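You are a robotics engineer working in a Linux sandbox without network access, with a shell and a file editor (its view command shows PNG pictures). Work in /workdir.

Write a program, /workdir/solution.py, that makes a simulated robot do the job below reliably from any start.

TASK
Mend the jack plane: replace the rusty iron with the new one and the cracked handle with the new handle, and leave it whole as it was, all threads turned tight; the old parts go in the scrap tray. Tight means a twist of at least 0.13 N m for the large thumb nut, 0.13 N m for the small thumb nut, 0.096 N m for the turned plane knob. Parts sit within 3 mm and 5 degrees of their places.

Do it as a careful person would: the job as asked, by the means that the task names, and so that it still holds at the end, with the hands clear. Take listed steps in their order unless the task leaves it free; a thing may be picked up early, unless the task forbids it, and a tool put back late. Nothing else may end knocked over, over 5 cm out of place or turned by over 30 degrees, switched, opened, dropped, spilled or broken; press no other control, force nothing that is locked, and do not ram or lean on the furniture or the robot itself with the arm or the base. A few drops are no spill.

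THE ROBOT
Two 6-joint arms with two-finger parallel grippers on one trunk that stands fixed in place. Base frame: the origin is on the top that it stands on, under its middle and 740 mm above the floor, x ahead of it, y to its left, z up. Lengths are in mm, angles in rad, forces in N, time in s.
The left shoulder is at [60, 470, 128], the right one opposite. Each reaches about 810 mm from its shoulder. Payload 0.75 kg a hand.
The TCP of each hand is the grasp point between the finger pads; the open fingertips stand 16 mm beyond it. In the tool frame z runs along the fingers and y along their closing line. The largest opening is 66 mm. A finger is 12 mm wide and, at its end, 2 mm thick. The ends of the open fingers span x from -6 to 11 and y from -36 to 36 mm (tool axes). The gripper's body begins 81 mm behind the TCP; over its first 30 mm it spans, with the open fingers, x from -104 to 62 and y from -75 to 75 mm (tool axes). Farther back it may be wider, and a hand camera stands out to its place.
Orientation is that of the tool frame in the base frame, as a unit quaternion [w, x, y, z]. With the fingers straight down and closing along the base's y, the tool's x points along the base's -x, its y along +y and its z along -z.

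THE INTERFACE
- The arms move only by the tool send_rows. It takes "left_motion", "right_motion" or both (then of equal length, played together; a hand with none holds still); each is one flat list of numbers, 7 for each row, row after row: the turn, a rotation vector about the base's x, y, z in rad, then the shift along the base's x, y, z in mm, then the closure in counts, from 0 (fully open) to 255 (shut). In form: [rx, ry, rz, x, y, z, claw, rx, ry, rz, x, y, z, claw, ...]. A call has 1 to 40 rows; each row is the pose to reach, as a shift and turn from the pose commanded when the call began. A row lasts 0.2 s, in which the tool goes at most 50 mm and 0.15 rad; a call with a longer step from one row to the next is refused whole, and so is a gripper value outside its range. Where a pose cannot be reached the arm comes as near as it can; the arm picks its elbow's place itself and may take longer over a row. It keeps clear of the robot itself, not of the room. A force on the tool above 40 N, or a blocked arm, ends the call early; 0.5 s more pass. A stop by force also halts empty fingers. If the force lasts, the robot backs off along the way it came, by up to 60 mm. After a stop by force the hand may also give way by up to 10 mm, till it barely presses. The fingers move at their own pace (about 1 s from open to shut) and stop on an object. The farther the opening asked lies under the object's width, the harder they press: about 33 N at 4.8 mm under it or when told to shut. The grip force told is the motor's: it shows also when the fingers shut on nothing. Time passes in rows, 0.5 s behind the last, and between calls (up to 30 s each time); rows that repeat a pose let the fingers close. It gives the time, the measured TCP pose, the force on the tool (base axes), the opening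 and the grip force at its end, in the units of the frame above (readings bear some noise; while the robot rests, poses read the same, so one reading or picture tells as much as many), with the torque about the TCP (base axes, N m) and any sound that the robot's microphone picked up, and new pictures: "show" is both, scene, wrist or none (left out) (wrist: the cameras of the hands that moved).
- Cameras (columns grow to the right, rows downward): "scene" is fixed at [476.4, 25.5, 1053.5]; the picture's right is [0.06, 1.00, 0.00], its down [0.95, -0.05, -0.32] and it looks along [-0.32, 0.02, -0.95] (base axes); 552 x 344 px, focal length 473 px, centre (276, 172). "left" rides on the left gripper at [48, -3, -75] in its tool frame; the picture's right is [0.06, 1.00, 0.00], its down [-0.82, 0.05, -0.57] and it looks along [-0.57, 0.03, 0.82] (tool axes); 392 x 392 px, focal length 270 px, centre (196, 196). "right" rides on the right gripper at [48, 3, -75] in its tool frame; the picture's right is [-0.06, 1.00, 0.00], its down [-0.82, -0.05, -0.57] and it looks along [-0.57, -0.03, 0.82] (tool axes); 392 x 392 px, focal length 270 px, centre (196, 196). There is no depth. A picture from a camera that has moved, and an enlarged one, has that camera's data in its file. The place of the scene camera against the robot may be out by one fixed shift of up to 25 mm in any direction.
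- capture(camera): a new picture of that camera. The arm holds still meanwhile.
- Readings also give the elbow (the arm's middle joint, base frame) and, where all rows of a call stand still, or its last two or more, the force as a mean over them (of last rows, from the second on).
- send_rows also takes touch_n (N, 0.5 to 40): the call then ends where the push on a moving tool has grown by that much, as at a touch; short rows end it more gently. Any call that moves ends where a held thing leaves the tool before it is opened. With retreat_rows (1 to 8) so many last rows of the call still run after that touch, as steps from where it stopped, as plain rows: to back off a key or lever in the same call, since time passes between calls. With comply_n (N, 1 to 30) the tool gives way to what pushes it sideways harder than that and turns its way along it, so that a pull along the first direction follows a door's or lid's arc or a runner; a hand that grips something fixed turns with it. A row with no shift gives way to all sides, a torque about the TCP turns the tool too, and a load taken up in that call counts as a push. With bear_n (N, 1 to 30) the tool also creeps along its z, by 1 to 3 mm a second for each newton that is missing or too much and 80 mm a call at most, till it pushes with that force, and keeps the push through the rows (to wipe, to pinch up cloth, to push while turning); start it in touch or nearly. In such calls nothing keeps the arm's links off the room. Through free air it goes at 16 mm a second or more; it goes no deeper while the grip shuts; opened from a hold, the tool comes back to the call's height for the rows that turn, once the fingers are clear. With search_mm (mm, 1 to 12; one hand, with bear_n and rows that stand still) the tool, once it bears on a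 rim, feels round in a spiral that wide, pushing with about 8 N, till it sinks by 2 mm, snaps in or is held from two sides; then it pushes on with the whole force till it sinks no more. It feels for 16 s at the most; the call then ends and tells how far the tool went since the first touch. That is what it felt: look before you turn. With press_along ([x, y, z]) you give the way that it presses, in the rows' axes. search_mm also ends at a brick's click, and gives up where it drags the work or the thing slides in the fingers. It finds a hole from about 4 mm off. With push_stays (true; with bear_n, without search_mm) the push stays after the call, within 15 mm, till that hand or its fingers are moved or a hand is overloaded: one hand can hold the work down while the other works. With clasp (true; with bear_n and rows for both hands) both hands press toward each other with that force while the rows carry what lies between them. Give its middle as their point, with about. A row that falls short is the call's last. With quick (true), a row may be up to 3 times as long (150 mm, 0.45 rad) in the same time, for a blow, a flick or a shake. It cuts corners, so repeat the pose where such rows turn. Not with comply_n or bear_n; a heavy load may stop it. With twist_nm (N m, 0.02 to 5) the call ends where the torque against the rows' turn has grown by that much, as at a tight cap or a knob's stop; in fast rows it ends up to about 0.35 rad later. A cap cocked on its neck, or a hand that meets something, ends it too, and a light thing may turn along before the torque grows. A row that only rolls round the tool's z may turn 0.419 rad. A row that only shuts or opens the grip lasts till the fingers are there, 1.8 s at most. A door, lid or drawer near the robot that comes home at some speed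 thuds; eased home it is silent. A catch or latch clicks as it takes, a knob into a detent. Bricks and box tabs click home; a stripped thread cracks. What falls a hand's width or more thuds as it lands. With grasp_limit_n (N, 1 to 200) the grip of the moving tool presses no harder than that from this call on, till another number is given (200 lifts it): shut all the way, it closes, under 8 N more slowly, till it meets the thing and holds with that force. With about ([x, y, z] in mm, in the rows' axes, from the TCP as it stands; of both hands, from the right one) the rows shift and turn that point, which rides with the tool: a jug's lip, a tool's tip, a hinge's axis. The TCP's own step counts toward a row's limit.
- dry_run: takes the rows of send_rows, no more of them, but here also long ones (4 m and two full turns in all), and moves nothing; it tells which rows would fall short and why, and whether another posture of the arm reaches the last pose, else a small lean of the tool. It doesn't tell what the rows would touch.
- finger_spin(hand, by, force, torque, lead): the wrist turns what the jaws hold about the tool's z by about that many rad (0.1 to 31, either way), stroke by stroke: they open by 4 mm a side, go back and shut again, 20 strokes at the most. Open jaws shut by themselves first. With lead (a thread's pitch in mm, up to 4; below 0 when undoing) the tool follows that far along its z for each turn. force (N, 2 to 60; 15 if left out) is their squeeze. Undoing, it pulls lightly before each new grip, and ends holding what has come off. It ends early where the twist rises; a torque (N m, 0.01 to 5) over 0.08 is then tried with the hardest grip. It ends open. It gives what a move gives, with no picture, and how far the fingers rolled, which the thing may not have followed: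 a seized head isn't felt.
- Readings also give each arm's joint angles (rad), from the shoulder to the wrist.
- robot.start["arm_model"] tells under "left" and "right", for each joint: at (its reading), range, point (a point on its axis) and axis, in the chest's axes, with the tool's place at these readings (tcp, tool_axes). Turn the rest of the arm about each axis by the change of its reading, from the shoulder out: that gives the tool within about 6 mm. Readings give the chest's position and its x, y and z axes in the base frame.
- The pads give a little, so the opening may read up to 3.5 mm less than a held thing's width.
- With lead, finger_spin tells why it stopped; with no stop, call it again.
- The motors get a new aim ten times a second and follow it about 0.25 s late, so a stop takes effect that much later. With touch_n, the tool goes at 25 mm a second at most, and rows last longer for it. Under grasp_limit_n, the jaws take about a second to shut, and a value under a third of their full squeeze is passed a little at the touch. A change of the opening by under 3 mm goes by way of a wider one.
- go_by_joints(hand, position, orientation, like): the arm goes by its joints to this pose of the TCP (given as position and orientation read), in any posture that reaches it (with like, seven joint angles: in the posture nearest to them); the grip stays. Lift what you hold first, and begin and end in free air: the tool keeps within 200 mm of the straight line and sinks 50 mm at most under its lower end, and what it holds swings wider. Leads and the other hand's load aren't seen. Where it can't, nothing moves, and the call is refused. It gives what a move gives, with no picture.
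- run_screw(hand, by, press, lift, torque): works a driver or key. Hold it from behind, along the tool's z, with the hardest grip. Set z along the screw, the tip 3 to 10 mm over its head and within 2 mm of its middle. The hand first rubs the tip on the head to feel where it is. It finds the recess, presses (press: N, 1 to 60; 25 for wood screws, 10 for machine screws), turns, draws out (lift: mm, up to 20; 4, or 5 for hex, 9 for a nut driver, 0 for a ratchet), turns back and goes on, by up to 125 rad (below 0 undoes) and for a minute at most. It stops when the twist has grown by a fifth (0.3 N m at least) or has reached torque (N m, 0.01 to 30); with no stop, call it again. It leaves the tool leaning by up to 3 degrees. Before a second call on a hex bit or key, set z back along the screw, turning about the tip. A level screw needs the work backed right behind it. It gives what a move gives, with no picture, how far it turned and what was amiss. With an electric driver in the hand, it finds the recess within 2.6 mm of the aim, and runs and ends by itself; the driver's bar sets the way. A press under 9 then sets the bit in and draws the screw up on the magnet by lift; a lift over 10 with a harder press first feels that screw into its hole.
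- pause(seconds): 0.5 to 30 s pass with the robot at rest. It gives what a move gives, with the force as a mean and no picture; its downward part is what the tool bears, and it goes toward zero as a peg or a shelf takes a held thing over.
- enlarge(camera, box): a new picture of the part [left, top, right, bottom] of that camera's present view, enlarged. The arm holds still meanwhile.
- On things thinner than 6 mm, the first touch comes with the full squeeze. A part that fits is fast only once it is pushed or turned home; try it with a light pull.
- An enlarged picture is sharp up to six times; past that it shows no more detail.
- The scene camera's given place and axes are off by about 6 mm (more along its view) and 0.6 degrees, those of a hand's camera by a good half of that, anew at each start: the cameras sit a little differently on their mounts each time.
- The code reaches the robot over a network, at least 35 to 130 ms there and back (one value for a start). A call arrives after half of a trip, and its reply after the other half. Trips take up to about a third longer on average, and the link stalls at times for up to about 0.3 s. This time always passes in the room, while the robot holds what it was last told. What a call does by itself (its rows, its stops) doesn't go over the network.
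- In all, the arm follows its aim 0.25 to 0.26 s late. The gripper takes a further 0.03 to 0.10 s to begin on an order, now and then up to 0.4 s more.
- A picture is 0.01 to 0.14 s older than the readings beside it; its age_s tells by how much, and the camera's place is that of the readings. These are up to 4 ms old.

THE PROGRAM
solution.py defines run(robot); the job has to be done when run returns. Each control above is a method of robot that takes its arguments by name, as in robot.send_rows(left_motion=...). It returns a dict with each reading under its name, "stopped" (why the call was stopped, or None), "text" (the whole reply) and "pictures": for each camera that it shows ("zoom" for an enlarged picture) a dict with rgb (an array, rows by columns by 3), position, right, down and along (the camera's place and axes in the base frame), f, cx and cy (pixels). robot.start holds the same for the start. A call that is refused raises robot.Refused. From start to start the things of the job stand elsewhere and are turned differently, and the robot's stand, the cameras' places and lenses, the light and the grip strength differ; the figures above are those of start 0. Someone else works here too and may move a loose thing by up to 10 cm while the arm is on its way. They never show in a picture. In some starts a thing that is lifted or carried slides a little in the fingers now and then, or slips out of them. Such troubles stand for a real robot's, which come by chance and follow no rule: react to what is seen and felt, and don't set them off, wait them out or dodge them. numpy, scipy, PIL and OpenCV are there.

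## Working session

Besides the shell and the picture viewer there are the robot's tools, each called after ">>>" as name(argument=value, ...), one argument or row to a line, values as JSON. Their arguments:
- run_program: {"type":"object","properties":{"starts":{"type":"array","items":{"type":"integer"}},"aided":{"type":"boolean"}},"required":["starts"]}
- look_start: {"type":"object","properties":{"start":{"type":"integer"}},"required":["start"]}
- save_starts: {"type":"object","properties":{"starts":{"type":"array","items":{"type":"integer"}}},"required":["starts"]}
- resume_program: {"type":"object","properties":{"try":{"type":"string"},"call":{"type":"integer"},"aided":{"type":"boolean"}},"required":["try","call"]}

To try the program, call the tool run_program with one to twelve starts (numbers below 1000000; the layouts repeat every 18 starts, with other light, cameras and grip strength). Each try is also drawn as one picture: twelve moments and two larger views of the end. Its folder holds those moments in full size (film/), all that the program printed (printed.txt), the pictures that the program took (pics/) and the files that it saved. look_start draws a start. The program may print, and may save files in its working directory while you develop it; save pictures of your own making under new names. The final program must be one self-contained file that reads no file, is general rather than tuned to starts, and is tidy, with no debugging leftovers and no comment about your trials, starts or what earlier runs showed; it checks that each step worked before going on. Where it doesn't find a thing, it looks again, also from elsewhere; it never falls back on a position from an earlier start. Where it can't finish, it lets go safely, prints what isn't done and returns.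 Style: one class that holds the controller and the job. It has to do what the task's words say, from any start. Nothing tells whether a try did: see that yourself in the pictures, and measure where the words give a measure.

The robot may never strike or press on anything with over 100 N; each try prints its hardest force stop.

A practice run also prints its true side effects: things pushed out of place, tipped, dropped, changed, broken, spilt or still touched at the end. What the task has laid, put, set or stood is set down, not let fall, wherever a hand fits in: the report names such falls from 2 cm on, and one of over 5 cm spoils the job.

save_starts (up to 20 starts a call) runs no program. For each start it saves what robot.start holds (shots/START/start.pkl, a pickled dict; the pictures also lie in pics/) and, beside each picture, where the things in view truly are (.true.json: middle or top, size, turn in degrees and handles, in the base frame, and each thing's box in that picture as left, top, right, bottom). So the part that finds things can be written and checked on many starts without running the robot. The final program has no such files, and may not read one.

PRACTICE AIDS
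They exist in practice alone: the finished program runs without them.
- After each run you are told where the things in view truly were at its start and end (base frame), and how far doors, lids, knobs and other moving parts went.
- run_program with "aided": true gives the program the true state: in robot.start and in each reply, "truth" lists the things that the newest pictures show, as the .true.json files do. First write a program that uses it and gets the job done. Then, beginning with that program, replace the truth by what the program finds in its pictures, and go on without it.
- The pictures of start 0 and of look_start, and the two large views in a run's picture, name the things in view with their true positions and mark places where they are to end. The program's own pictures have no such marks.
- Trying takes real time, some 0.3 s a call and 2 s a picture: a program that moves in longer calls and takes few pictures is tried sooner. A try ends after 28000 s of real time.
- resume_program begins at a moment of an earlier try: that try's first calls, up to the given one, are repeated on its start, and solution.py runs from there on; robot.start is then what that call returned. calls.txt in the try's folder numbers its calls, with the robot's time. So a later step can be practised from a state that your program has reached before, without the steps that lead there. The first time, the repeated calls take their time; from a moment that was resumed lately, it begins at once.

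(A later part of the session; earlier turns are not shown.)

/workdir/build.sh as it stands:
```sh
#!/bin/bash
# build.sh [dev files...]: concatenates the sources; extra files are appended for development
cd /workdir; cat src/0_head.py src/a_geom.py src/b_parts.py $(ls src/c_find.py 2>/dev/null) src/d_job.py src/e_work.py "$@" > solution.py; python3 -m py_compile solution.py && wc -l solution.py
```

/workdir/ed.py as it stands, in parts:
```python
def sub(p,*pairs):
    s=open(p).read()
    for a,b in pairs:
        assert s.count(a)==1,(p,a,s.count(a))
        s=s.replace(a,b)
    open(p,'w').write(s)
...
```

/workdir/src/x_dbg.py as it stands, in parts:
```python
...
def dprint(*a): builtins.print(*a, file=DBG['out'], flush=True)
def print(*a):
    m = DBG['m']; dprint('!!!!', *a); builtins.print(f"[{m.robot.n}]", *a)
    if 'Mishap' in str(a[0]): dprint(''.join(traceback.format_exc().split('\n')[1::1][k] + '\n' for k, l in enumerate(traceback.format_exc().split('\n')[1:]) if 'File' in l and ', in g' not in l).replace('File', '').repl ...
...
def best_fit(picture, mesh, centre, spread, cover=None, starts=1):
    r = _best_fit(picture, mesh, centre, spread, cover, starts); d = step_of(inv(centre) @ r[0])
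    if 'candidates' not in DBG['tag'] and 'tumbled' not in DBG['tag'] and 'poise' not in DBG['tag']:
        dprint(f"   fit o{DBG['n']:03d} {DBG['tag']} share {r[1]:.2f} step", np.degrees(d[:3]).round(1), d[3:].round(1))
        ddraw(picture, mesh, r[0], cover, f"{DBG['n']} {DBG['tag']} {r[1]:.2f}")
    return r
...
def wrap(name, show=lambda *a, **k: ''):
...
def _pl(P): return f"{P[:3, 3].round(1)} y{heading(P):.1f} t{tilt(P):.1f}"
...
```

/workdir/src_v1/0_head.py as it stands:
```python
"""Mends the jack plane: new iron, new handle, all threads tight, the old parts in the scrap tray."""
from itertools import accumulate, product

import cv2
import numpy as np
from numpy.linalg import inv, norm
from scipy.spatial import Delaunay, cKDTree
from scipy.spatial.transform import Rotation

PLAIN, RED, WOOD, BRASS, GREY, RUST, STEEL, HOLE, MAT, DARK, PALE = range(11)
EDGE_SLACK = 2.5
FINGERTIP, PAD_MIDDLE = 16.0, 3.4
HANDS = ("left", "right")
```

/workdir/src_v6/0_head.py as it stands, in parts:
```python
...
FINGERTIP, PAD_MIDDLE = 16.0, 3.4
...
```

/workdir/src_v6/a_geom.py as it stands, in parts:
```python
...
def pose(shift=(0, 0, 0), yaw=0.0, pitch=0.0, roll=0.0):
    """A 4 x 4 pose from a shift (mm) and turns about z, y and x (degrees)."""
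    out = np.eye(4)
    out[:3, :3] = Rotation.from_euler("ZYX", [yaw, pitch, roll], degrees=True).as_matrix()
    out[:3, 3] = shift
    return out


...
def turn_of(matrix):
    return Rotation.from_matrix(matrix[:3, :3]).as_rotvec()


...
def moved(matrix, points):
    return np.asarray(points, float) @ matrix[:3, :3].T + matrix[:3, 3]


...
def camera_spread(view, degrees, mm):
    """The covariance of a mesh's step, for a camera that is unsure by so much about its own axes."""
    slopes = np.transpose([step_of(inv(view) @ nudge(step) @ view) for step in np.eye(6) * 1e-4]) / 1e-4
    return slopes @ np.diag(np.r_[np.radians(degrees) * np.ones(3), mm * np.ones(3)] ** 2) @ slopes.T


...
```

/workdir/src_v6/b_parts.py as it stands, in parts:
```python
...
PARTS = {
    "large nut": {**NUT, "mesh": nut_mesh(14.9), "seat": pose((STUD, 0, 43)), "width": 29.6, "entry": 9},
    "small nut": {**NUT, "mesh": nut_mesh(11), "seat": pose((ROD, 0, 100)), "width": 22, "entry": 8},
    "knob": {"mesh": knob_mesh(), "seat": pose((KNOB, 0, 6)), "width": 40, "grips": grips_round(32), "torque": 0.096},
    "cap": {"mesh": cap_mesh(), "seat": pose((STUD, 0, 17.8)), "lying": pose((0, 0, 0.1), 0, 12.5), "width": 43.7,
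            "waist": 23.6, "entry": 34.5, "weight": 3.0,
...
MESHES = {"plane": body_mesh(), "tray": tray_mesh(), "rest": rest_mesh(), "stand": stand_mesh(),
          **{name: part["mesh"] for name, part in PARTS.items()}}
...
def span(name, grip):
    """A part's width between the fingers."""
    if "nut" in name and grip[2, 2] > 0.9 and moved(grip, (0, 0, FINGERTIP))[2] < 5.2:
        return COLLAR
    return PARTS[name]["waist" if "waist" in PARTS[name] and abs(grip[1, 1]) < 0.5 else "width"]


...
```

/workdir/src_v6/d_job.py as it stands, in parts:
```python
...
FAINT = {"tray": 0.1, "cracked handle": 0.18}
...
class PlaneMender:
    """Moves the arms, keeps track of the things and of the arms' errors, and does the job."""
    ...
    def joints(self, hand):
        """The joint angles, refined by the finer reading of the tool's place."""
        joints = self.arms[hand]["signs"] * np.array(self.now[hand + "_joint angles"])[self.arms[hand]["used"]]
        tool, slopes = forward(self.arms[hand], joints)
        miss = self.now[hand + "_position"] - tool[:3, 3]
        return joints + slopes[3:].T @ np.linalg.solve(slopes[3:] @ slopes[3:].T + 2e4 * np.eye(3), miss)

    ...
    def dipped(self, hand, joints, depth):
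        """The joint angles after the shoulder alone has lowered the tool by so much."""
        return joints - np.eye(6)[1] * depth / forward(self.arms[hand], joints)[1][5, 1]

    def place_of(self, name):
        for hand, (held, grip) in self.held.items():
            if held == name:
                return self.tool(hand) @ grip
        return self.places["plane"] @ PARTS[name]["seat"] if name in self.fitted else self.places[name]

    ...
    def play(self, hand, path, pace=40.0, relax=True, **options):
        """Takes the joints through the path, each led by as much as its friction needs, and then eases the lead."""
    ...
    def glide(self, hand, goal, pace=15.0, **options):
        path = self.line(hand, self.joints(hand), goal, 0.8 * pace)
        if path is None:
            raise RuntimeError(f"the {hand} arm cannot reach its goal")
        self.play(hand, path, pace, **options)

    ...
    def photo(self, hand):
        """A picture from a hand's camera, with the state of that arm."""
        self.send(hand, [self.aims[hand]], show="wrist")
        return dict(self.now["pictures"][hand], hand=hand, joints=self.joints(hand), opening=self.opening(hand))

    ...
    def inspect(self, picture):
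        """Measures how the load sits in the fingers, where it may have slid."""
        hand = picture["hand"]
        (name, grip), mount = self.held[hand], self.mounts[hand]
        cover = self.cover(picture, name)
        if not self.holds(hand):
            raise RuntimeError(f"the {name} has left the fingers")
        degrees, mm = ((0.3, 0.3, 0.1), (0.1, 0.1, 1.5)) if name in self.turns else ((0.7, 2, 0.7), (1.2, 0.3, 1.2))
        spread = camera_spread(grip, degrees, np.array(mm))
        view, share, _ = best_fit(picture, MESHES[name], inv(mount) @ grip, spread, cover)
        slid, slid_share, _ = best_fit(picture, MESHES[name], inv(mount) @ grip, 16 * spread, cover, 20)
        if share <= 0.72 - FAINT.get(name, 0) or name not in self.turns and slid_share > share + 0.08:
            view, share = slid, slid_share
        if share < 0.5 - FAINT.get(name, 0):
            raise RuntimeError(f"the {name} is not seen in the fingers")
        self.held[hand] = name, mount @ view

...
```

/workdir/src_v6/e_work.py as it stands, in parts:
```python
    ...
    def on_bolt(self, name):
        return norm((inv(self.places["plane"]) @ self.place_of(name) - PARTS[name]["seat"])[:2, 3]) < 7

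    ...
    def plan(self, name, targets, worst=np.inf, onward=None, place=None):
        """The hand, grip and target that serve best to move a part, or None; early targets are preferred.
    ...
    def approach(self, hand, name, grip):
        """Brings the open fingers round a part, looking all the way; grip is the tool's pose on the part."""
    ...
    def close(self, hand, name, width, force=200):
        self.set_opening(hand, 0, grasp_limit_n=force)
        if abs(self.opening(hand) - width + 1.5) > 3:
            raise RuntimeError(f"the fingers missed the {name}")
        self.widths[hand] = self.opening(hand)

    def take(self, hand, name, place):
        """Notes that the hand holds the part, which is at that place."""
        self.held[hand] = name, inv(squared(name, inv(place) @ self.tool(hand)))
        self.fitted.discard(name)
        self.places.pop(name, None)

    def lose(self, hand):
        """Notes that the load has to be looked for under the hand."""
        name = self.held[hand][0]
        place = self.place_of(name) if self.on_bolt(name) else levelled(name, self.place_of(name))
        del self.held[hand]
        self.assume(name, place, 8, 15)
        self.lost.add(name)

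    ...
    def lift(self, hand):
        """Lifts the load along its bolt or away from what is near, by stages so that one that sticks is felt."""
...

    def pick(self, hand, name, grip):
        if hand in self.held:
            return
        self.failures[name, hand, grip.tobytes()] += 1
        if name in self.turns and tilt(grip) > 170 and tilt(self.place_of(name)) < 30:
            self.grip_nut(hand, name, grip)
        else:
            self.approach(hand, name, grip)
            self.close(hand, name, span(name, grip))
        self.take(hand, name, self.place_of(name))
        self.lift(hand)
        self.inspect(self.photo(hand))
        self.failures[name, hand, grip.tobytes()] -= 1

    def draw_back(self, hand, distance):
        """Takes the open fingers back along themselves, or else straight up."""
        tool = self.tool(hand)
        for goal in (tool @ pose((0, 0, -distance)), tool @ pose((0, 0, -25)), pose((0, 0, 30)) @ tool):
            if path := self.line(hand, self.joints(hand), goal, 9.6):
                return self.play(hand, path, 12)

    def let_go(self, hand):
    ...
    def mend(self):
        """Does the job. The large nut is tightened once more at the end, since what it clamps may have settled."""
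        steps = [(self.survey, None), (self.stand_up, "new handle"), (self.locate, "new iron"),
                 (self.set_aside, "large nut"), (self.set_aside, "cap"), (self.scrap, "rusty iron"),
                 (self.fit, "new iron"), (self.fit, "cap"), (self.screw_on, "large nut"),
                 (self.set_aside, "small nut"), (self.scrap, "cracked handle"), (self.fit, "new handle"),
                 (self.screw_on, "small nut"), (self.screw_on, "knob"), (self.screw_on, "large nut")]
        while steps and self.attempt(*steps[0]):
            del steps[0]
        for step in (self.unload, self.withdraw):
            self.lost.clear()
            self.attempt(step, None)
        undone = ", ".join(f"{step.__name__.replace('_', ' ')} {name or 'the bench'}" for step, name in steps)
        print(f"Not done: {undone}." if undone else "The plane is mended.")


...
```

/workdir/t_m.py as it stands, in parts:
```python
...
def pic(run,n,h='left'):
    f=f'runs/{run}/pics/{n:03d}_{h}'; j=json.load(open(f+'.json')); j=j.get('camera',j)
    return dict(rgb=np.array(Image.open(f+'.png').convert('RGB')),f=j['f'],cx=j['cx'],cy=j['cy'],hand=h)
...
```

```bash
cd /workdir && ls runs | tail -15; cat runs/054_start245/printed.txt | head -50; ls runs/054_start245/pics | wc -l; cat t_m.py; cat src/x_dbg.py; cat off.py
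```

```text
053_start252
053_start254
053_start255
054_start242
054_start243
054_start244
054_start245
054_start253
054_start256
054_start257
054_start258
054_start266
054_start267
054_start270
054_start277
Mishap: the plane is not where it was.
Mishap: there is no room to turn the knob.
Mishap: there is no room to turn the knob.
Mishap: there is no room to turn the knob.
Mishap: there is no room to turn the knob.
Mishap: there is no room to turn the knob.
Mishap: there is no room to turn the knob.
Mishap: there is no room to turn the knob.
Not done: screw on knob, screw on large nut.
400
from off import *
def pic(run,n,h='left'):
    f=f'runs/{run}/pics/{n:03d}_{h}'; j=json.load(open(f+'.json')); j=j.get('camera',j)
    return dict(rgb=np.array(Image.open(f+'.png').convert('RGB')),f=j['f'],cx=j['cx'],cy=j['cy'],hand=h)
run='054_start245'; m=state('053_start251',3)
mount,sh=fit_mount([(pic(run,n),w) for n,w in ((5,20),(7,42),(9,66))],m.mounts['left']); print(sh)
name='new iron'; G=[inv(g) for g,c in PARTS[name]['grips'] if c==2]; grip=[g for g in G if g[0,3]<0][0]
def cov(w): return placed(finger_mesh(w),inv(mount))
spread=camera_spread(grip,(0.7,2,0.7),np.array((1.2,.3,1.2)))
for n in (274,317):
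    v,s,_=best_fit(pic(run,n),MESHES[name],inv(mount)@grip,camera_spread(grip,(0.5,0.5,0.7),np.array((2,2,3))),cov(60),30)
    print(n,round(s,2),'tips in iron frame',moved(inv(mount@v),(PAD_MIDDLE,0,FINGERTIP)),np.degrees(turn_of(inv(grip)@mount@v)))
for n in (280,282,287,296,328,330,346):
    p=pic(run,n); out=[]
    for st,k in ((1,1),(20,16)):
        v,s,_=best_fit(p,MESHES[name],inv(mount)@grip,k*spread,cov(46.5),st); out.append(f'{s:.2f}@{np.degrees(turn_of(mount@v@inv(grip)))[1]:.0f}')
    out.append('|'); t=time.time()
    for a in (-75,-60,-45,-30,-15,15,30,45,60,75):
        g=pose((PAD_MIDDLE,0,FINGERTIP),pitch=a)@pose((-PAD_MIDDLE,0,-FINGERTIP))@grip
        v,s,_=best_fit(p,MESHES[name],inv(mount)@g,9*camera_spread(g,(0.7,2,0.7),np.array((1.2,.3,1.2))),cov(46.5),8); out.append(f'{s:.2f}@{np.degrees(turn_of(mount@v@inv(grip)))[1]:.0f}')
    print(n,*out,round(time.time()-t,1))


# ---- development only
import pickle, time, traceback, builtins, base64
np.set_printoptions(suppress=True, linewidth=200, precision=2)
DBG = {"n": 0, "log": [], "m": None, "tag": "", "quiet": 0, "k": 0, "out": open('log.txt', 'w')}
def dprint(*a): builtins.print(*a, file=DBG['out'], flush=True)
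def print(*a):
    m = DBG['m']; dprint('!!!!', *a); builtins.print(f"[{m.robot.n}]", *a)
    if 'Mishap' in str(a[0]): dprint(''.join(traceback.format_exc().split('\n')[1::1][k] + '\n' for k, l in enumerate(traceback.format_exc().split('\n')[1:]) if 'File' in l and ', in g' not in l).replace('File', '').replace('solution.py', ''))
def ddraw(c, mesh, view, cover, tag, s=2):
    im = cv2.resize(np.ascontiguousarray(c['rgb']), None, fx=s, fy=s, interpolation=cv2.INTER_CUBIC)
    for u, v in (outline(c, mesh, view, cover, 3, 3000)['places'] + .5) * s - .5:
        cv2.circle(im, (int(u * 16), int(v * 16)), 12, (0, 255, 255), -1, cv2.LINE_AA, 4)
    cv2.putText(im, tag, (5, 18), 0, .6, (255, 255, 0), 2)
    cv2.imwrite(f"o{DBG['n']:03d}.jpg", im[..., ::-1]); DBG['n'] += 1
_best_fit = best_fit
def best_fit(picture, mesh, centre, spread, cover=None, starts=1):
    r = _best_fit(picture, mesh, centre, spread, cover, starts); d = step_of(inv(centre) @ r[0])
    if 'candidates' not in DBG['tag'] and 'tumbled' not in DBG['tag'] and 'poise' not in DBG['tag']:
        dprint(f"   fit o{DBG['n']:03d} {DBG['tag']} share {r[1]:.2f} step", np.degrees(d[:3]).round(1), d[3:].round(1))
        ddraw(picture, mesh, r[0], cover, f"{DBG['n']} {DBG['tag']} {r[1]:.2f}")
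    return r
class Spy:
    def __init__(s, robot): s.r = robot; s.start = robot.start; s.Refused = robot.Refused; s.n = 0
    def __getattr__(s, k):
        f = getattr(s.r, k)
        def g(**kw):
            r = f(**kw); s.n += 1
            DBG['log'].append((s.n, k, {a: b for a, b in kw.items()}, {a: b for a, b in r.items() if a not in ('pictures',)}))
            odd = [l for l in r.get('text', '').split('\n') if not l.startswith(('left_', 'right_', 'chest', 'time', 'left joints', 'right joints', 'truth', 'picture'))]
            if r.get('stopped') or k != 'dry_run' and any('heard' in l or 'leant' in l or 'press' in l or 'reach' in l for l in odd): dprint(f'  [{s.n}]', k, {a: b for a, b in kw.items() if 'motion' not in a}, 'STOP', ' / '.join(odd)[:300])
            return r
        return g
def wrap(name, show=lambda *a, **k: ''):
    f = getattr(PlaneMender, name)
    def g(self, *a, **k):
        DBG['tag'] = name + ' ' + ' '.join(x for x in a if isinstance(x, str))
        tag = DBG['tag']; n0 = self.robot.n
        r = f(self, *a, **k); DBG['tag'] = ''
        t = show(self, r, *a, **k)
        if t is not None: dprint(f"[{n0}-{self.robot.n} t{self.now['time']:.0f}]", tag, t)
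        return r
    g.__name__ = name
    setattr(PlaneMender, name, g)
def _miss(self, r, hand, goal, *a, **k):
    g = gap(self.tool(hand), goal)
    return f"at {goal[:3, 3].round(0)} miss {np.degrees(g[:3]).round(1)} {g[3:].round(1)} F {self.now[hand + '_contact_force']} w {self.opening(hand)}"
def _pl(P): return f"{P[:3, 3].round(1)} y{heading(P):.1f} t{tilt(P):.1f}"
TN = {'rest': 'iron rest', 'plane': 'jack plane', 'tray': 'scrap tray', 'new iron': 'new iron', 'new handle': 'new handle', 'cap': 'lever cap', 'large nut': 'large thumb nut', 'small nut': 'small thumb nut', 'rusty iron': 'rusty iron', 'cracked handle': 'cracked handle', 'knob': 'turned plane knob'}
def tru(m, *names):
    return ' | '.join(f"{t['name'][:9]} {t['centre']} {t['yaw']} {t['tilt']}".replace('.0', '') for t in m.now.get('truth', []) if 'centre' in t and t['name'] in [TN.get(n) for n in names])
for _n in ('settle', 'glide', 'travel'): wrap(_n, _miss)
wrap('thread', lambda m, r, hand, name, *a, **k: f"h {m.height(name):.1f} off {(inv(m.places['plane'] @ PARTS[name]['seat']) @ m.place_of(name))[:2, 3].round(1)} F {m.now[hand + '_contact_force']}")
for _n in ('confirm', 'inspect'): wrap(_n, lambda *a, **k: None)
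wrap('candidates', lambda m, r, name, *a: ' ; '.join(_pl(c[0]) for c in r[:3]) + ' TRUE ' + tru(m, name))
wrap('study', lambda m, r, hand, name: f"{r} {_pl(m.place_of(name))} fitted {name in m.fitted} TRUE {tru(m, name)}")
wrap('gauge', lambda m, r, name, *a: 'None' if r is None else _pl(inv(m.places['plane'] @ PARTS[name]['seat']) @ r))
wrap('plan', lambda m, r, *a, **k: None if 'place' in k else 'None' if r is None else f"{r[0]} tool tilt {180 - tilt(m.place_of(a[0]) @ r[1]):.0f} -> {_pl(r[2])}")
wrap('chart', lambda m, r, *a: cv2.imwrite('chart.png', np.uint8(np.clip(128 + m.margins, 0, 255) * (abs(m.margins) > 6))) and str([m.arms[h]['elbow room'] for h in HANDS]))
wrap('look', lambda m, r, hand, name: tru(m, name, DBG.get('part')) + (f" shows {m.shows(r, name):.3f} grip {np.degrees(turn_of(inv(DBG['g0']) @ m.held[hand][1])).round(1)} {m.held[hand][1][:3, 3].round(1)} h {m.height(m.held[hand][0]):.1f}" if hand in m.held else ''))
wrap('take', lambda m, r, hand, *a: DBG.update(g0=m.held[hand][1]) or str(m.held[hand][1][:3, 3]))
wrap('tug', lambda m, r, hand: f"{r} F {m.now[hand + '_contact_force']}")
wrap('close', lambda m, r, hand, *a: f"w {m.opening(hand)} G {m.now[hand + '_grasp_force']}")
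wrap('roll', lambda m, r, hand, *a, **k: f"{r} j5 {m.joints(hand)[5]:.3f} lag {m.aims[hand][5] - m.joints(hand)[5]:.3f} Tz {m.now[hand + '_torque'][2]} F {m.now[hand + '_contact_force']} turns {m.turns.get(DBG.get('part'), 0):.2f}")
wrap('anchor', lambda m, r, hand: f"{m.tool(hand)[:3, 3]} F {m.now[hand + '_contact_force']}")
wrap('poise', lambda m, r, name, *a: f"{_pl(r)} {tru(m, name)}")
wrap('tumbled', lambda m, r, name, *a: ' ; '.join(_pl(c[0]) for c in r[:2]))
wrap('wrist_for', lambda m, r, *a: f"{r[0]} {r[1]:.1f} {r[2]:.1f}")
def save(m, name):
    pickle.dump((DBG['k'], m.robot.n, {a: b for a, b in m.__dict__.items() if a not in ('robot', 'now', 'grips')} | ({'pictures': []} if DBG['k'] > 2 else {'pictures': [{a: b for a, b in p.items() if a not in ('soft', 'tones')} for p in m.pictures]}), DBG.get('g0')), open(name, 'wb'))
_attempt, _recover = PlaneMender.attempt, PlaneMender.recover
def attempt(m, step, name):
    k = DBG['k']
    if k < DBG.get('first', 0) or (k >= globals().get('LAST', 99) and step.__name__ != 'withdraw'): DBG['k'] += 1; return True
    save(m, f'state{k}.pkl'); DBG['part'] = name
    dprint(f'==== {k} {step.__name__} {name} call {m.robot.n} t {m.now["time"]} real {time.strftime("%X")}')
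    if DBG.pop('recover', 0): m.recover(name)
    r = _attempt(m, step, name); DBG['k'] += 1
    return r
def recover(m, name, tries=1):
    save(m, f"state{DBG['k']}r{m.robot.n}.pkl"); dprint('---- recover', name, m.lost); _recover(m, name, tries)
PlaneMender.attempt, PlaneMender.recover = attempt, recover
def run(robot):
    if "STATE" in globals():
        m = PlaneMender.__new__(PlaneMender); m.robot = Spy(robot); m.now = robot.start
        DBG['first'], m.robot.n, d, DBG['g0'] = pickle.loads(base64.b64decode(STATE)); m.failures = Counter(); m.widths = {h: PARTS[n]["width"] - 1.5 for h, (n, _) in d["held"].items()}; m.__dict__.update(d); m.grips = {name: [grip for grip in part["grips"] if passes(name, grip[0])] for name, part in PARTS.items()}; DBG['recover'] = globals().get('RECOVER', 0)
    else: m = PlaneMender(Spy(robot))
    DBG['m'] = m
    try:
        exp(m) if 'exp' in globals() else m.mend()
        if 'after' in globals(): after(m)
    except Exception: builtins.print(traceback.format_exc()[-1500:]); dprint(traceback.format_exc()); save(m, 'crash.pkl')
    pickle.dump(DBG['log'], open('log.pkl', 'wb'))
wrap('wring', lambda m, r, hand, *a: f"{r:.2f} j5 {m.joints(hand)[5]:.3f} F {m.now[hand + '_contact_force']} G {m.now[hand + '_grasp_force']} " + ' '.join(f"{x[3][hand + '_torque'][2]:.2f}" for x in DBG['log'][-18:]) + ' ' + tru(m, 'plane', DBG['part']))
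exec(open('/workdir/solution.py').read().split('# ---- development only')[0])
import pickle, time, glob, dev
np.set_printoptions(suppress=True, linewidth=200, precision=2)
GR = {name: [grip for grip in part["grips"] if passes(name, grip[0])] for name, part in PARTS.items()}
def state(run, k):
    k, n, d, g = pickle.load(open(f'/workdir/runs/{run}/state{k}.pkl', 'rb'))
    m = PlaneMender.__new__(PlaneMender); m.failures = Counter(); m.widths = {}; m.__dict__.update(d); m.grips = GR
    m.now = [r for r in pickle.load(open(f'/workdir/runs/{run}/log.pkl', 'rb')) if r[0] <= n and 'time' in r[3] and 'left_position' in r[3]][-1][3]
    return m
def shots(run):
    """(call, hand, reply, picture file) for each logged hand picture"""
    L = [(n, 'left' if 'left_motion' in kw else 'right', r) for n, k, kw, r in pickle.load(open(f'/workdir/runs/{run}/log.pkl', 'rb')) if kw.get('show') == 'wrist']
    fs = sorted((f for f in glob.glob(f'/workdir/runs/{run}/pics/*.png') if f.endswith(('left.png', 'right.png'))), key=lambda f: int(f.split('/')[-1].split('_')[0]))
    return [(*l, f) for l, f in zip(L, fs[-len(L):])]
def draw(c, mesh, view, cover=None, s=2, im=None, col=(0, 255, 255)):
    if im is None: im = cv2.resize(c['rgb'], None, fx=s, fy=s, interpolation=cv2.INTER_CUBIC)
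    for u, v in (outline(c, mesh, view, cover, 3, 3000)['places'] + .5) * s - .5: cv2.circle(im, (int(u * 16), int(v * 16)), 12, col, -1, cv2.LINE_AA, 4)
    return im
def fixarms(m, s):
    d = pickle.load(open(f'/workdir/runs/{s}/log.pkl', 'rb'))
    for h in HANDS:
        a = m.arms[h]
        if 'signs' not in a:
            g = np.sign([-a['axes'][0, 2], 1, 1, 1, 1, -a['axes'][5] @ a['tool'][:3, 2]]); a['signs'] = g; a['axes'] = a['axes'] * g[:, None]; a['at'] = a['at'] * g
            a['cross'] = np.cross(np.eye(3), a['axes'][:, None]); m.errors[h][:6] *= g
def why(m, hand, tool, opening, points, lift):
    j = m.solve(hand, tool)
    if j is None: return 'unreach'
    if m.solve(hand, pose((0, 0, lift)) @ tool, j) is None: return 'nolift'
    back = tool @ pose((0, 0, -70))
    r = [m.clearance(w, opening, points) for w in (tool, (tool + back) / 2, back, pose((0, 0, lift)) @ tool)]
    return f"room {np.round(r, 0)} back {m.solve(hand, back, j) is not None} tres {m.trespass(tool):.0f} j5 {j[5]:.1f} => {m.strain(hand, tool, opening, points, lift):.1f}"
import json
from PIL import Image
def pics(run, m, lo, hi):
    out = []; now = m.now
    for n, hand, r, f in shots(run):
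        if lo <= n <= hi:
            m.now = r; j = json.load(open(f[:-4] + '.json')); j = j.get('camera', j)
            out.append(dict(rgb=np.array(Image.open(f).convert('RGB')), f=j['f'], cx=j['cx'], cy=j['cy'], hand=hand, joints=m.joints(hand), opening=m.opening(hand), truth=r.get('truth'), n=n))
    m.now = now
    return out
def with_zoom(run, P):
    """adds the enlarged picture that followed each picture"""
    S = {n: f for n, h, r, f in shots(run)}
    for p in P:
        f = S[p['n']]; k = int(f.split('/')[-1].split('_')[0]); z = f'/workdir/runs/{run}/pics/{k + 1:03d}_zoom'
        if glob.glob(z + '.png'):
            j = json.load(open(z + '.json')); p['zoom'] = dict(rgb=np.array(Image.open(z + '.png').convert('RGB')), f=j['f'], cx=j['cx'], cy=j['cy'], hand=p['hand'], joints=p['joints'], opening=p['opening'])
    return P
```

```bash
cd /workdir && cat src/0_head.py src/a_geom.py; for r in runs/054_*; do echo $r; cat $r/printed.txt | head; done
```

```text
"""Mends the jack plane: new iron, new handle, all threads tight, the old parts in the scrap tray."""
from collections import Counter
from functools import partial
from itertools import accumulate, product

import cv2
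import numpy as np
from numpy.linalg import inv, norm
from scipy.spatial import Delaunay, cKDTree
from scipy.spatial.transform import Rotation

PLAIN, RED, WOOD, BRASS, GREY, RUST, STEEL, HOLE, MAT, DARK, PALE, ASH = range(12)
EDGE_SLACK = 2.5
FINGERTIP, PAD_MIDDLE = 16.0, 3.4
OPEN, GAPE = 66.0, 13.0
HANDS = ("left", "right")


# --------------------------------------------------------------------------- poses
def first(items):
    return items[0]


def pose(shift=(0, 0, 0), yaw=0.0, pitch=0.0, roll=0.0):
    """A 4 x 4 pose from a shift (mm) and turns about z, y and x (degrees)."""
    out = np.eye(4)
    out[:3, :3] = Rotation.from_euler("ZYX", [yaw, pitch, roll], degrees=True).as_matrix()
    out[:3, 3] = shift
    return out


def nudge(step):
    """The pose for a rotation vector followed by a shift (six numbers)."""
    out = np.eye(4)
    out[:3, :3] = Rotation.from_rotvec(step[:3]).as_matrix()
    out[:3, 3] = step[3:]
    return out


def turn_of(matrix):
    return Rotation.from_matrix(matrix[:3, :3]).as_rotvec()


def step_of(matrix):
    return np.r_[turn_of(matrix), matrix[:3, 3]]


def moved(matrix, points):
    return np.asarray(points, float) @ matrix[:3, :3].T + matrix[:3, 3]


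def unit(vectors):
    vectors = np.asarray(vectors, float)
    return vectors / (norm(vectors, axis=-1, keepdims=True) + 1e-12)


def heading(matrix):
    return np.degrees(np.arctan2(matrix[1, 0], matrix[0, 0]))


def tilt(matrix):
    return np.degrees(np.arccos(np.clip(matrix[2, 2], -1, 1)))


# --------------------------------------------------------------------------- meshes
def loft(rings, tone, crease=32.0):
    """A solid through rings of equally many points: its edges, their faces' normals, its triangles."""
    rings = np.asarray(rings, float)
    ahead = np.roll(rings, -1, axis=1)
    sides = unit(np.cross(ahead[1:] - rings[:-1], rings[1:] - ahead[:-1]))
    ends = unit(np.cross(rings, ahead).sum(axis=1))
    count = rings.shape[1]
    faces = np.concatenate([np.tile(-ends[0], (1, count, 1)), sides, np.tile(ends[-1], (1, count, 1))])
    if ends[0] @ (rings[-1].mean(axis=0) - rings[0].mean(axis=0)) < 0:
        faces = -faces
    triangles = [np.stack([rings[:-1], ahead[:-1], ahead[1:]], axis=2).reshape(-1, 3, 3),
                 np.stack([rings[:-1], ahead[1:], rings[1:]], axis=2).reshape(-1, 3, 3)]
    facing = [faces[1:-1].reshape(-1, 3)] * 2
    for ring, face in ((rings[0], faces[0, 0]), (rings[-1], faces[-1, 0])):
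        flat = np.delete(ring, np.argmax(abs(face)), axis=1).astype(np.float32)
        inner = [t for t in Delaunay(flat, qhull_options="QJ").simplices
                 if cv2.pointPolygonTest(flat, tuple(map(float, flat[t].mean(axis=0))), False) > 0]
        triangles.append(ring[np.array(inner)])
        facing.append(np.tile(face, (len(inner), 1)))

    def both(round_it, along_it):
        return np.concatenate([round_it.reshape(-1, 3), along_it.reshape(-1, 3)])

    one, two = both(faces[:-1], np.roll(faces[1:-1], 1, axis=1)), both(faces[1:], faces[1:-1])
    return {"a": both(rings, rings[:-1]), "b": both(ahead, rings[1:]), "one": one, "two": two,
            "sharp": (one * two).sum(axis=1) < np.cos(np.radians(crease)), "tone": np.full(len(one), tone),
            "triangles": np.concatenate(triangles), "facing": np.concatenate(facing),
            "paint": np.full(sum(map(len, triangles)), tone)}


def prism(profile, left, right, tone, fillet=0.0):
    """An (x, z) profile drawn out along y, its edges rounded by the fillet."""
    profile = np.asarray(profile, float)
    if not fillet:
        return loft([np.insert(profile, 1, y, axis=1) for y in (left, right)], tone)
    before, after = unit(profile - np.roll(profile, 1, axis=0)), unit(np.roll(profile, -1, axis=0) - profile)
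    profile = np.stack([profile - fillet * before, profile + fillet * (after - before) / 4,
                        profile + fillet * after], axis=1).reshape(-1, 2)
    inward = unit(np.roll(profile, -1, axis=0) - np.roll(profile, 1, axis=0)) @ [[0, 1], [-1, 0]]
    inward *= np.sign(cv2.contourArea(profile.astype(np.float32), True))
    steps = ((0.8, left), (0.25, left + 0.3 * fillet), (0, left + fillet),
             (0, right - fillet), (0.25, right - 0.3 * fillet), (0.8, right))
    return loft([np.insert(profile + inset * fillet * inward, 1, y, axis=1) for inset, y in steps], tone, 179)


def block(x, y, z, tone):
    return prism([(x[0], z[0]), (x[1], z[0]), (x[1], z[1]), (x[0], z[1])], y[0], y[1], tone)


def circle(radius, z, count=24):
    angles = np.arange(count) * 2 * np.pi / count
    radius = radius * 2 / (1 + np.cos(np.pi / count))
    return np.stack([radius * np.cos(angles), radius * np.sin(angles), np.full(count, z)], axis=1)


def lathe(profile, tone, count=24, crease=60.0):
    """A (radius, z) profile turned about z."""
    return loft([circle(radius, z, count) for radius, z in profile], tone, crease)


def mark(points, normal, tone):
    """A closed line drawn on a face."""
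    points = np.asarray(points, float)
    normals = np.tile(np.asarray(normal, float), (len(points), 1))
    return {"a": points, "b": np.roll(points, -1, axis=0), "one": normals, "two": normals,
            "sharp": np.ones(len(points), bool), "tone": np.full(len(points), tone),
            "triangles": np.zeros((0, 3, 3)), "facing": np.zeros((0, 3)), "paint": np.zeros(0, int)}


def placed(mesh, matrix):
    out = dict(mesh)
    for key in ("a", "b", "triangles"):
        out[key] = moved(matrix, mesh[key])
    for key in ("one", "two", "facing"):
        out[key] = mesh[key] @ matrix[:3, :3].T
    return out


def joined(*meshes):
    return {key: np.concatenate([mesh[key] for mesh in meshes]) for key in meshes[0]}


def skin(mesh, spacing):
    """Points strewn over the mesh about so far apart, with their normals and tones."""
    a, b, c = mesh["triangles"].transpose(1, 0, 2)
    areas = np.cumsum(norm(np.cross(b - a, c - a), axis=1) / 2)
    which = np.searchsorted(areas, np.arange(0.5, areas[-1] / spacing ** 2) * spacing ** 2 % areas[-1])
    shares = np.arange(len(which))[:, None] * [0.754878, 0.569840] % 1
    shares = np.where(shares.sum(axis=1, keepdims=True) > 1, 1 - shares, shares)
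    points = a[which] + shares[:, :1] * (b - a)[which] + shares[:, 1:] * (c - a)[which]
    return {"points": points, "facing": mesh["facing"][which], "paint": mesh["paint"][which]}


# --------------------------------------------------------------------------- pictures
def camera_pose(picture):
    out = np.eye(4)
    axes = np.array([picture["right"], picture["down"], picture["along"]], float).T
    out[:3, :3] = Rotation.from_matrix(axes).as_matrix()
    out[:3, 3] = picture["position"]
    return out


def pixels(picture, points):
    """Columns and rows of points given in the camera's frame."""
    depth = np.maximum(points[..., 2:], 1.0)
    return points[..., :2] / depth * picture["f"] + [picture["cx"] - 0.5, picture["cy"] - 0.5]


def within(picture, places, margin=2):
    rows, columns = picture["rgb"].shape[:2]
    return ((places >= margin) & (places <= [columns - 1 - margin, rows - 1 - margin])).all(axis=-1)


def sampled(image, places):
    flat = places.reshape(len(places), -1, 2).astype(np.float32)
    values = cv2.remap(image, flat, None, cv2.INTER_LINEAR, borderMode=cv2.BORDER_REPLICATE)
    return values.reshape(places.shape[:-1] + image.shape[2:])


def hidden(points, mesh, slack=0.4):
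    """Which points lie behind the mesh; both are given in the camera's frame."""
    corners = mesh["triangles"][(mesh["facing"] * mesh["triangles"][:, 0]).sum(axis=1) < 0]
    corners = corners[abs(np.linalg.det(corners)) > 1e-3]
    if not len(corners) or not len(points):
        return np.zeros(len(points), bool)
    weights = np.linalg.inv(corners).astype(np.float32)
    a, b, c = (points.astype(np.float32) @ weights[:, :, k].T for k in range(3))
    behind = a + b + c > 1 + slack / np.maximum(points[:, 2:], 1)
    return ((a >= 0) & (b >= 0) & (c >= 0) & behind).any(axis=1)


def outline(picture, mesh, view, cover=None, spacing=4.0, most=900):
    """Points on the edges of the mesh that the picture shows, with the edges' numbers and normals in it."""
    seen = placed(mesh, view)
    one, two = (seen["one"] * seen["a"]).sum(axis=1) < 0, (seen["two"] * seen["a"]).sum(axis=1) < 0
    edges = np.flatnonzero((one != two) | (mesh["sharp"] & one))
    a, b = seen["a"][edges], seen["b"][edges]
    depth = np.maximum((a[:, 2] + b[:, 2]) / 2, 60)
    lengths = norm(np.cross(b - a, unit(a + b)), axis=1) * picture["f"] / depth
    ends = np.cumsum(lengths)
    along = np.arange(spacing / 2, ends[-1], spacing)
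    which = np.searchsorted(ends, along)
    share = 1 - (ends[which] - along) / lengths[which]
    points = a[which] + share[:, None] * (b - a)[which]
    keep = np.flatnonzero((points[:, 2] > 20) & within(picture, pixels(picture, points)))
    keep = keep[::1 + len(keep) // (2 * most)]
    keep = keep[~hidden(points[keep], seen if cover is None else joined(seen, cover))]
    which, share, points = which[keep], share[keep], points[keep]
    places = pixels(picture, points)
    normals = unit(pixels(picture, points + 0.1 * unit(b - a)[which]) - places) @ [[0, 1], [-1, 0]]
    outward = pixels(picture, points + 0.1 * unit(seen["one"] + seen["two"])[edges[which]]) - places
    normals *= np.where((normals * outward).sum(axis=1) < 0, -1, 1)[:, None]
    return {"points": points, "places": places, "normals": normals, "edges": edges[which], "share": share,
            "rim": (one != two)[edges[which]]}


def edge_peaks(picture, line, reach):
    """Colour steps across an outline within so many pixels: their offsets and weights."""
    if "soft" not in picture:
        picture["soft"] = cv2.GaussianBlur(np.sqrt(picture["rgb"].astype(np.float32) * 255), (0, 0), 0.7)
    offsets = np.arange(-np.ceil(reach) - 2, np.ceil(reach) + 3)
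    across = line["places"][:, None] + offsets[None, :, None] * line["normals"][:, None]
    aside = (line["normals"] @ [[0, 1], [-1, 0]])[:, None] * 1.5
    colours = sum(sampled(picture["soft"], across + k * aside) for k in (-1, 0, 1)) / 3
    slope = norm(colours[:, 2:] - colours[:, :-2], axis=2) / 2
    low, middle, high = slope[:, :-2], slope[:, 1:-1], slope[:, 2:]
    peak = (middle >= low) & (middle > high) & within(picture, across[:, 2:-2], 1)
    place = offsets[2:-2] + 0.5 * (low - high) / np.minimum(low - 2 * middle + high, -1e-3) * peak
    return place, peak * np.clip((middle - 2.5) / 9, 0, 1) * (0.6 + 0.4 * middle / (middle.max(axis=1)[:, None] + 1e-6))


def edge_slopes(picture, line, view):
    """How far each outline point moves along its normal for a small step of the mesh in its own frame."""
    points, normals = line["points"], line["normals"]
    pull = np.c_[normals, -(normals * points[:, :2]).sum(axis=1) / points[:, 2]] * picture["f"] / points[:, 2:]
    pull = pull @ view[:3, :3]
    return np.c_[np.cross(moved(inv(view), points), pull), pull]


def fit_edges(pictures, mesh, view, spread, cover=None, reaches=(8, 4, 2), centre=None):
    """Lays the mesh on the edges in pictures taken from one place.

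    view is the mesh's pose in the camera's frame, spread the covariance of its step from centre and
    reaches the search widths in pixels of the first picture. Gives the view, the share of outline that
    found an edge and the view's covariance."""
    centre = view if centre is None else centre
    prior, share, stiffness = inv(spread), 0.0, inv(spread)
    for reach in reaches:
        sets = []
        for picture in pictures:
            line = outline(picture, mesh, view, cover)
            zoom = picture["f"] / pictures[0]["f"]
            if len(line["points"]) > 5:
                sets.append((edge_slopes(picture, line, view), *edge_peaks(picture, line, reach * zoom), zoom))
        if not sets:
            return view, 0.0, spread
        start, step = step_of(inv(centre) @ view), np.zeros(6)
        for width in np.geomspace(reach / 2, reach / 4, 6):
            stiffness, push, found = prior.copy(), -prior @ (start + step), []
            for slopes, offsets, weights, zoom in sets:
                sigma = max(width * zoom, 0.7)
                misses = offsets - (slopes @ step)[:, None]
                likely = weights * np.exp(-0.5 * (misses / sigma) ** 2)
                total = likely.sum(axis=1)
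                trust = total / (total + 0.15)
                scale = trust / (EDGE_SLACK * sigma) ** 2
                stiffness += slopes.T @ (slopes * scale[:, None])
                push += slopes.T @ (scale * (likely * misses).sum(axis=1) / (total + 1e-9))
                found.append(total > 0.15)
            step += np.linalg.solve(stiffness, push)
            share = np.concatenate(found).mean()
        view = view @ nudge(step)
    return view, share, inv(stiffness)


def camera_spread(view, degrees, mm):
    """The covariance of a mesh's step, for a camera that is unsure by so much about its own axes."""
    slopes = np.transpose([step_of(inv(view) @ nudge(step) @ view) for step in np.eye(6) * 1e-4]) / 1e-4
    return slopes @ np.diag(np.r_[np.radians(degrees) * np.ones(3), mm * np.ones(3)] ** 2) @ slopes.T


def own_spread(place, degrees, mm):
    """The covariance of the step of a thing at that place, unsure by so much about the base's axes."""
    axes = np.kron(np.eye(2), place[:3, :3].T)
    return axes @ np.diag(np.r_[np.radians(degrees) * np.ones(3), mm * np.ones(3)] ** 2) @ axes.T


def best_fit(picture, mesh, centre, spread, cover=None, starts=1):
    """The best of so many fits that begin round the centre, each searching as widely as the spread asks."""
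    line = outline(picture, mesh, centre, cover)
    if len(line["points"]) < 20:
        return centre, 0.0, spread
    slopes = edge_slopes(picture, line, centre)
    doubt = np.sqrt(np.percentile(((slopes @ spread) * slopes).sum(axis=1), 80))
    reaches = [reach for reach in (16, 8) if reach < 4 * doubt] + [4, 2]
    steps = np.random.default_rng(0).multivariate_normal(np.zeros(6), spread, starts)
    steps[:2] = 0
    fits = [fit_edges([picture], mesh, centre @ nudge(step), spread, cover, (4, 2) if k == 1 else reaches, centre)
            for k, step in enumerate(steps)]
    return max(fits, key=lambda fit: fit[1])
runs/054_start242
The plane is mended.
runs/054_start243
The plane is mended.
runs/054_start244
Mishap: the large nut is not where it was.
The plane is mended.
runs/054_start245
Mishap: the plane is not where it was.
Mishap: there is no room to turn the knob.
Mishap: there is no room to turn the knob.
Mishap: there is no room to turn the knob.
Mishap: there is no room to turn the knob.
Mishap: there is no room to turn the knob.
Mishap: there is no room to turn the knob.
Mishap: there is no room to turn the knob.
Not done: screw on knob, screw on large nut.
runs/054_start253
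The plane is mended.
runs/054_start256
The plane is mended.
runs/054_start257
The plane is mended.
runs/054_start258
The plane is mended.
runs/054_start266
Mishap: the left arm stopped in row 10 (left hand): the held thing left the tool; the commanded pose is now the measured one.
Mishap: the new handle is not where it was.
The plane is mended.
runs/054_start267
The plane is mended.
runs/054_start270
The plane is mended.
runs/054_start277
Mishap: the right arm stopped in row 1 (right hand): the held thing left the tool; the commanded pose is now the measured one.
The plane is mended.
```

```bash
cd /workdir && for r in runs/0{40,42,45,48,51}_*; do s=${r##*start}; l=$((s%18)); x=$(awk '/==== 6/,/==== 7/' $r/log.txt 2>/dev/null | grep -E "plan new iron" | sed 's/.*plan new iron//' | tr '\n' ';'); echo "$l $(basename $r) $x"; done | sort -n | grep None | cut -c1-260
```

```text
7 040_start187  None; right tool tilt 0 -> [  43.9 -264.1   14. ] y66.0 t0.0; right tool tilt 0 -> [110.   -8.7  15.5] y-93.9 t12.0;
11 045_start209  None; left tool tilt 0 -> [183.4 330.   14. ] y-80.6 t0.0; left tool tilt 0 -> [152.   62.1  15.5] y76.8 t12.0;
12 040_start174  None; left tool tilt 0 -> [111.8 297.3  14. ] y-87.9 t0.0; left tool tilt 0 -> [115.7 -38.3  15.5] y81.1 t11.9;
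12 045_start210  None; left tool tilt 0 -> [107.9 298.6  14. ] y-103.9 t0.0; left tool tilt 0 -> [118.  -37.2  15.5] y81.4 t11.9;
12 051_start246  None; None; None; left tool tilt 15 -> [140. 205.   2.] y180.0 t0.0; left tool tilt 0 -> [112.7 -33.4  15.5] y80.4 t12.0; left tool tilt 0 -> [110.7 -34.   15.5] y80.4 t12.0;
14 040_start176  None; left tool tilt 0 -> [ 72.5 257.   14. ] y-59.8 t0.0; left tool tilt 0 -> [103.6  15.6  15.6] y99.1 t12.0;
14 045_start212  None; left tool tilt 0 -> [ 73.2 257.8  14. ] y-59.7 t0.0; left tool tilt 0 -> [104.1  16.2  15.6] y99.2 t12.0; None; left tool tilt 0 -> [ 96.3 267.1  14. ] y-67.7 t0.0; left tool tilt 24 -> [110.7  22.3  15.5] y99.1 t12.0; left tool tilt 23 
14 048_start230  None; left tool tilt 0 -> [ 73.8 257.4  14. ] y-59.6 t0.0; left tool tilt 0 -> [106.1  16.7  15.7] y99.2 t11.9;
14 051_start248  None; left tool tilt 0 -> [ 73.8 257.1  14. ] y-59.5 t0.0; left tool tilt 0 -> [107.7  15.3  15.7] y99.2 t11.9; left tool tilt 1 -> [108.8  11.3  15.5] y99.4 t12.0;
15 040_start177  left tool tilt 0 -> [136.   78.   15.5] y78.5 t12.0; left tool tilt 15 -> [217.4 324.3  14. ] y-98.2 t0.0; left tool tilt 8 -> [136.   80.4  15.5] y78.2 t12.0; None; left tool tilt 0 -> [219.5 324.1  14. ] y-90.2 t0.0; left tool tilt 0 -> [137
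16 040_start178  None; left tool tilt 0 -> [205.4 337.3  14. ] y-73.5 t0.0; left tool tilt 0 -> [201.4 -26.   15.7] y96.3 t11.9;
16 045_start214  None; left tool tilt 0 -> [197.6 336.2  14. ] y-81.5 t0.0; left tool tilt 0 -> [202.  -24.5  15.6] y96.6 t12.0;
16 051_start250  None; left tool tilt 0 -> [203.3 337.7  14. ] y-81.5 t0.0; left tool tilt 0 -> [201.  -19.2  15.5] y96.8 t11.9; left tool tilt 0 -> [204.2 -19.   15.5] y97.1 t12.0;
```

```bash
cd /workdir && for r in runs/0{27,31,33,40,42,45,48,51}_*; do s=${r##*start}; l=$((s%18)); [ $l = 11 ] || continue; x=$(awk '/==== 6/,/==== 7/' $r/log.txt 2>/dev/null | grep -E "plan new iron" | sed 's/.*plan new iron//' | tr '\n' ';'); echo "$l $(basename $r) $x"; grep "study new iron" $r/log.txt | grep -v fit.o | head -3; done | cut -c1-260
```

```text
11 027_start101  None; left tool tilt 0 -> [187.1 332.8  14. ] y-80.4 t0.0; None; left tool tilt 18 -> [280. 355.   2.] y-90.0 t0.0; None; left tool tilt 0 -> [187.1 332.8  14. ] y-80.4 t0.0; left tool tilt 0 -> [153.6  65.   15.5] y77.0 t12.0;
11 031_start137  None; left tool tilt 0 -> [184.4 333.6  14. ] y-80.4 t0.0; left tool tilt 0 -> [153.6  62.8  15.5] y77.2 t12.0;
11 033_start155  None; left tool tilt 0 -> [186.1 333.7  14. ] y-80.5 t0.0; left tool tilt 0 -> [151.2  61.1  15.5] y76.8 t12.0;
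11 045_start209  None; left tool tilt 0 -> [183.4 330.   14. ] y-80.6 t0.0; left tool tilt 0 -> [152.   62.1  15.5] y76.8 t12.0;
```

```bash
cd /workdir && cat > /tmp/e1.py <<'EOF'
from ed import *
sub(D, ('''        """Measures how the load sits in the fingers, where it may have slid."""''',
        '''        """Measures how the load sits in the fingers, where it may have slid or, if it is an iron, swung."""'''),
 ('''        spread = camera_spread(grip, degrees, np.array(mm))
        view, share, _ = best_fit(picture, MESHES[name], inv(mount) @ grip, spread, cover)
        slid, slid_share, _ = best_fit(picture, MESHES[name], inv(mount) @ grip, 16 * spread, cover, 20)
        if share <= 0.72 - FAINT.get(name, 0) or name not in self.turns and slid_share > share + 0.08:
            view, share = slid, slid_share
''', '''
        def fit(scale, starts, swing=0):
            guess = pose((PAD_MIDDLE, 0, FINGERTIP), pitch=swing) @ pose((-PAD_MIDDLE, 0, -FINGERTIP)) @ grip
            spread = scale * camera_spread(guess, degrees, np.array(mm))
            return best_fit(picture, MESHES[name], inv(mount) @ guess, spread, cover, starts)[1::-1]

        (share, view), slid = fit(1, 1), fit(16, 20)
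        if share <= 0.72 - FAINT.get(name, 0) or name not in self.turns and slid[0] > share + 0.08:
            share, view = slid
        if "iron" in name and share < 0.77:
            swung = max((fit(9, 8, swing) for swing in range(-75, 76, 15)), key=first)
            share, view = swung if swung[0] > 0.85 else (share, view)
'''))
sub(E, ('''    def pick(self, hand, name, grip):
        if hand in self.held:
            return
''', '''    def pick(self, hand, name, grip):
        """Grips and lifts a part.

        For an iron's bare edges the fingertips go on down to what it lies on, and an iron that sags is put back."""
        if hand in self.held:
            return
'''), ('''            self.approach(hand, name, grip)
            self.close(hand, name, span(name, grip))
        self.take(hand, name, self.place_of(name))
        self.lift(hand)
        self.inspect(self.photo(hand))
''', '''            self.approach(hand, name, grip)
            if by_edges:
                self.play(hand, [self.dipped(hand, self.joints(hand), 3.5)], 2.5, relax=False)
            self.close(hand, name, span(name, grip))
        self.take(hand, name, self.place_of(name))
        tool, load = self.tool(hand), self.held[hand]
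        self.lift(hand)
        self.inspect(self.photo(hand))
        if by_edges and abs(turn_of(self.held[hand][1] @ inv(load[1]))[1]) > 0.25:
            self.glide(hand, tool, 6)
            self.held[hand] = load
            self.lose(hand)
            raise RuntimeError(f"the {name} sags in the fingers")
'''), ('''        self.failures[name, hand, grip.tobytes()] += 1
''', '''        self.failures[name, hand, grip.tobytes()] += 1
        by_edges = "iron" in name and moved(grip, (PAD_MIDDLE, 0, FINGERTIP))[2] > -2 and not self.on_bolt(name)
'''),
('''(self.screw_on, "small nut"), (self.screw_on, "knob"), (self.screw_on, "large nut")]''', '''(self.screw_on, "small nut"), (self.screw_on, "large nut"), (self.screw_on, "knob")]'''),
('''The large nut is tightened once more at the end,''', '''The large nut is tightened once more near the end,'''))
EOF
cp /tmp/e1.py e1.py && python3 e1.py && rm e1.py
cat > src/x_norest.py <<'EOF'
LAST = 7
_rs = PlaneMender.rest_spots
def rest_spots(m, name):
    r = _rs(m, name)
    if name == 'new iron': dprint('REST SPOTS', len(r), 'rest' in m.places and _pl(m.places['rest']), 'plan', m.plan(name, r) is not None)
    return []
PlaneMender.rest_spots = rest_spots
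wrap('pick', lambda m, r, hand, name, grip: f"tips {moved(inv(m.held[hand][1]), (PAD_MIDDLE, 0, FINGERTIP)).round(1)} planned {moved(grip, (PAD_MIDDLE, 0, FINGERTIP)).round(1)} swing {np.degrees(turn_of(m.held[hand][1] @ grip)).round(1)}")
wrap('close', lambda m, r, hand, *a: f"F {m.now[hand + '_contact_force']} tipz {moved(m.tool(hand), (PAD_MIDDLE, 0, FINGERTIP))[2]:.1f}")
EOF
./build.sh src/x_dbg.py src/x_norest.py; cat src/0_head.py src/[a-e]_*.py | awk 'length>120'
```

```text
2248 solution.py
```

```bash
cd /workdir && cat > t_n.py <<'EOF'
exec(open('t_m.py').read().split('for n in (274')[0])
m.mounts['left']=mount; m.places.pop('new iron',None); m.holds=lambda h: True
for n in (280,282,287,296,328,330,346):
    p=pic(run,n); p.update(joints=m.joints('left'),opening=46.5); m.held['left']=name,grip; t=time.time()
    try: m.inspect(p); print(n,np.degrees(turn_of(m.held['left'][1]@inv(grip))),round(time.time()-t,1))
    except RuntimeError as e: print(n,e)
print([ (round(c,1), moved(g,(PAD_MIDDLE,0,FINGERTIP)).round(1)[2]) for g,c in PARTS[name]['grips']][:20])
EOF
python3 t_n.py
```

```text
1.0
280 [ 0.83 20.36 -0.32] 0.1
282 [ 0.55 67.64 -0.56] 0.5
287 [-0.45 64.42  0.46] 0.4
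296 [ 1.89 68.63 -1.54] 0.4
328 [0.67 0.05 0.35] 0.1
330 [ 0.37 -0.7   0.51] 0.1
346 [ 0.22 -1.86  0.51] 0.1
[(0, np.float64(-6.0)), (0, np.float64(-6.0)), (0.3, np.float64(-6.0)), (0.3, np.float64(-6.0)), (2, np.float64(-1.2)), (2, np.float64(-1.2)), (3, np.float64(-6.0)), (3, np.float64(-6.0)), (3.2, np.float64(-6.0)), (3.2, np.float64(-6.0)), (3.2, np.float64(-6.0)), (3.2, np.float64(-6.0)), (4.0, np.float64(-1.2)), (4.0, np.float64(-1.2)), (5.2, np.float64(-1.2)), (5.2, np.float64(-1.2)), (5.2, np.float64(-1.2)), (5.2, np.float64(-1.2)), (4.5, np.float64(-1.2)), (4.5, np.float64(-1.2))]
```

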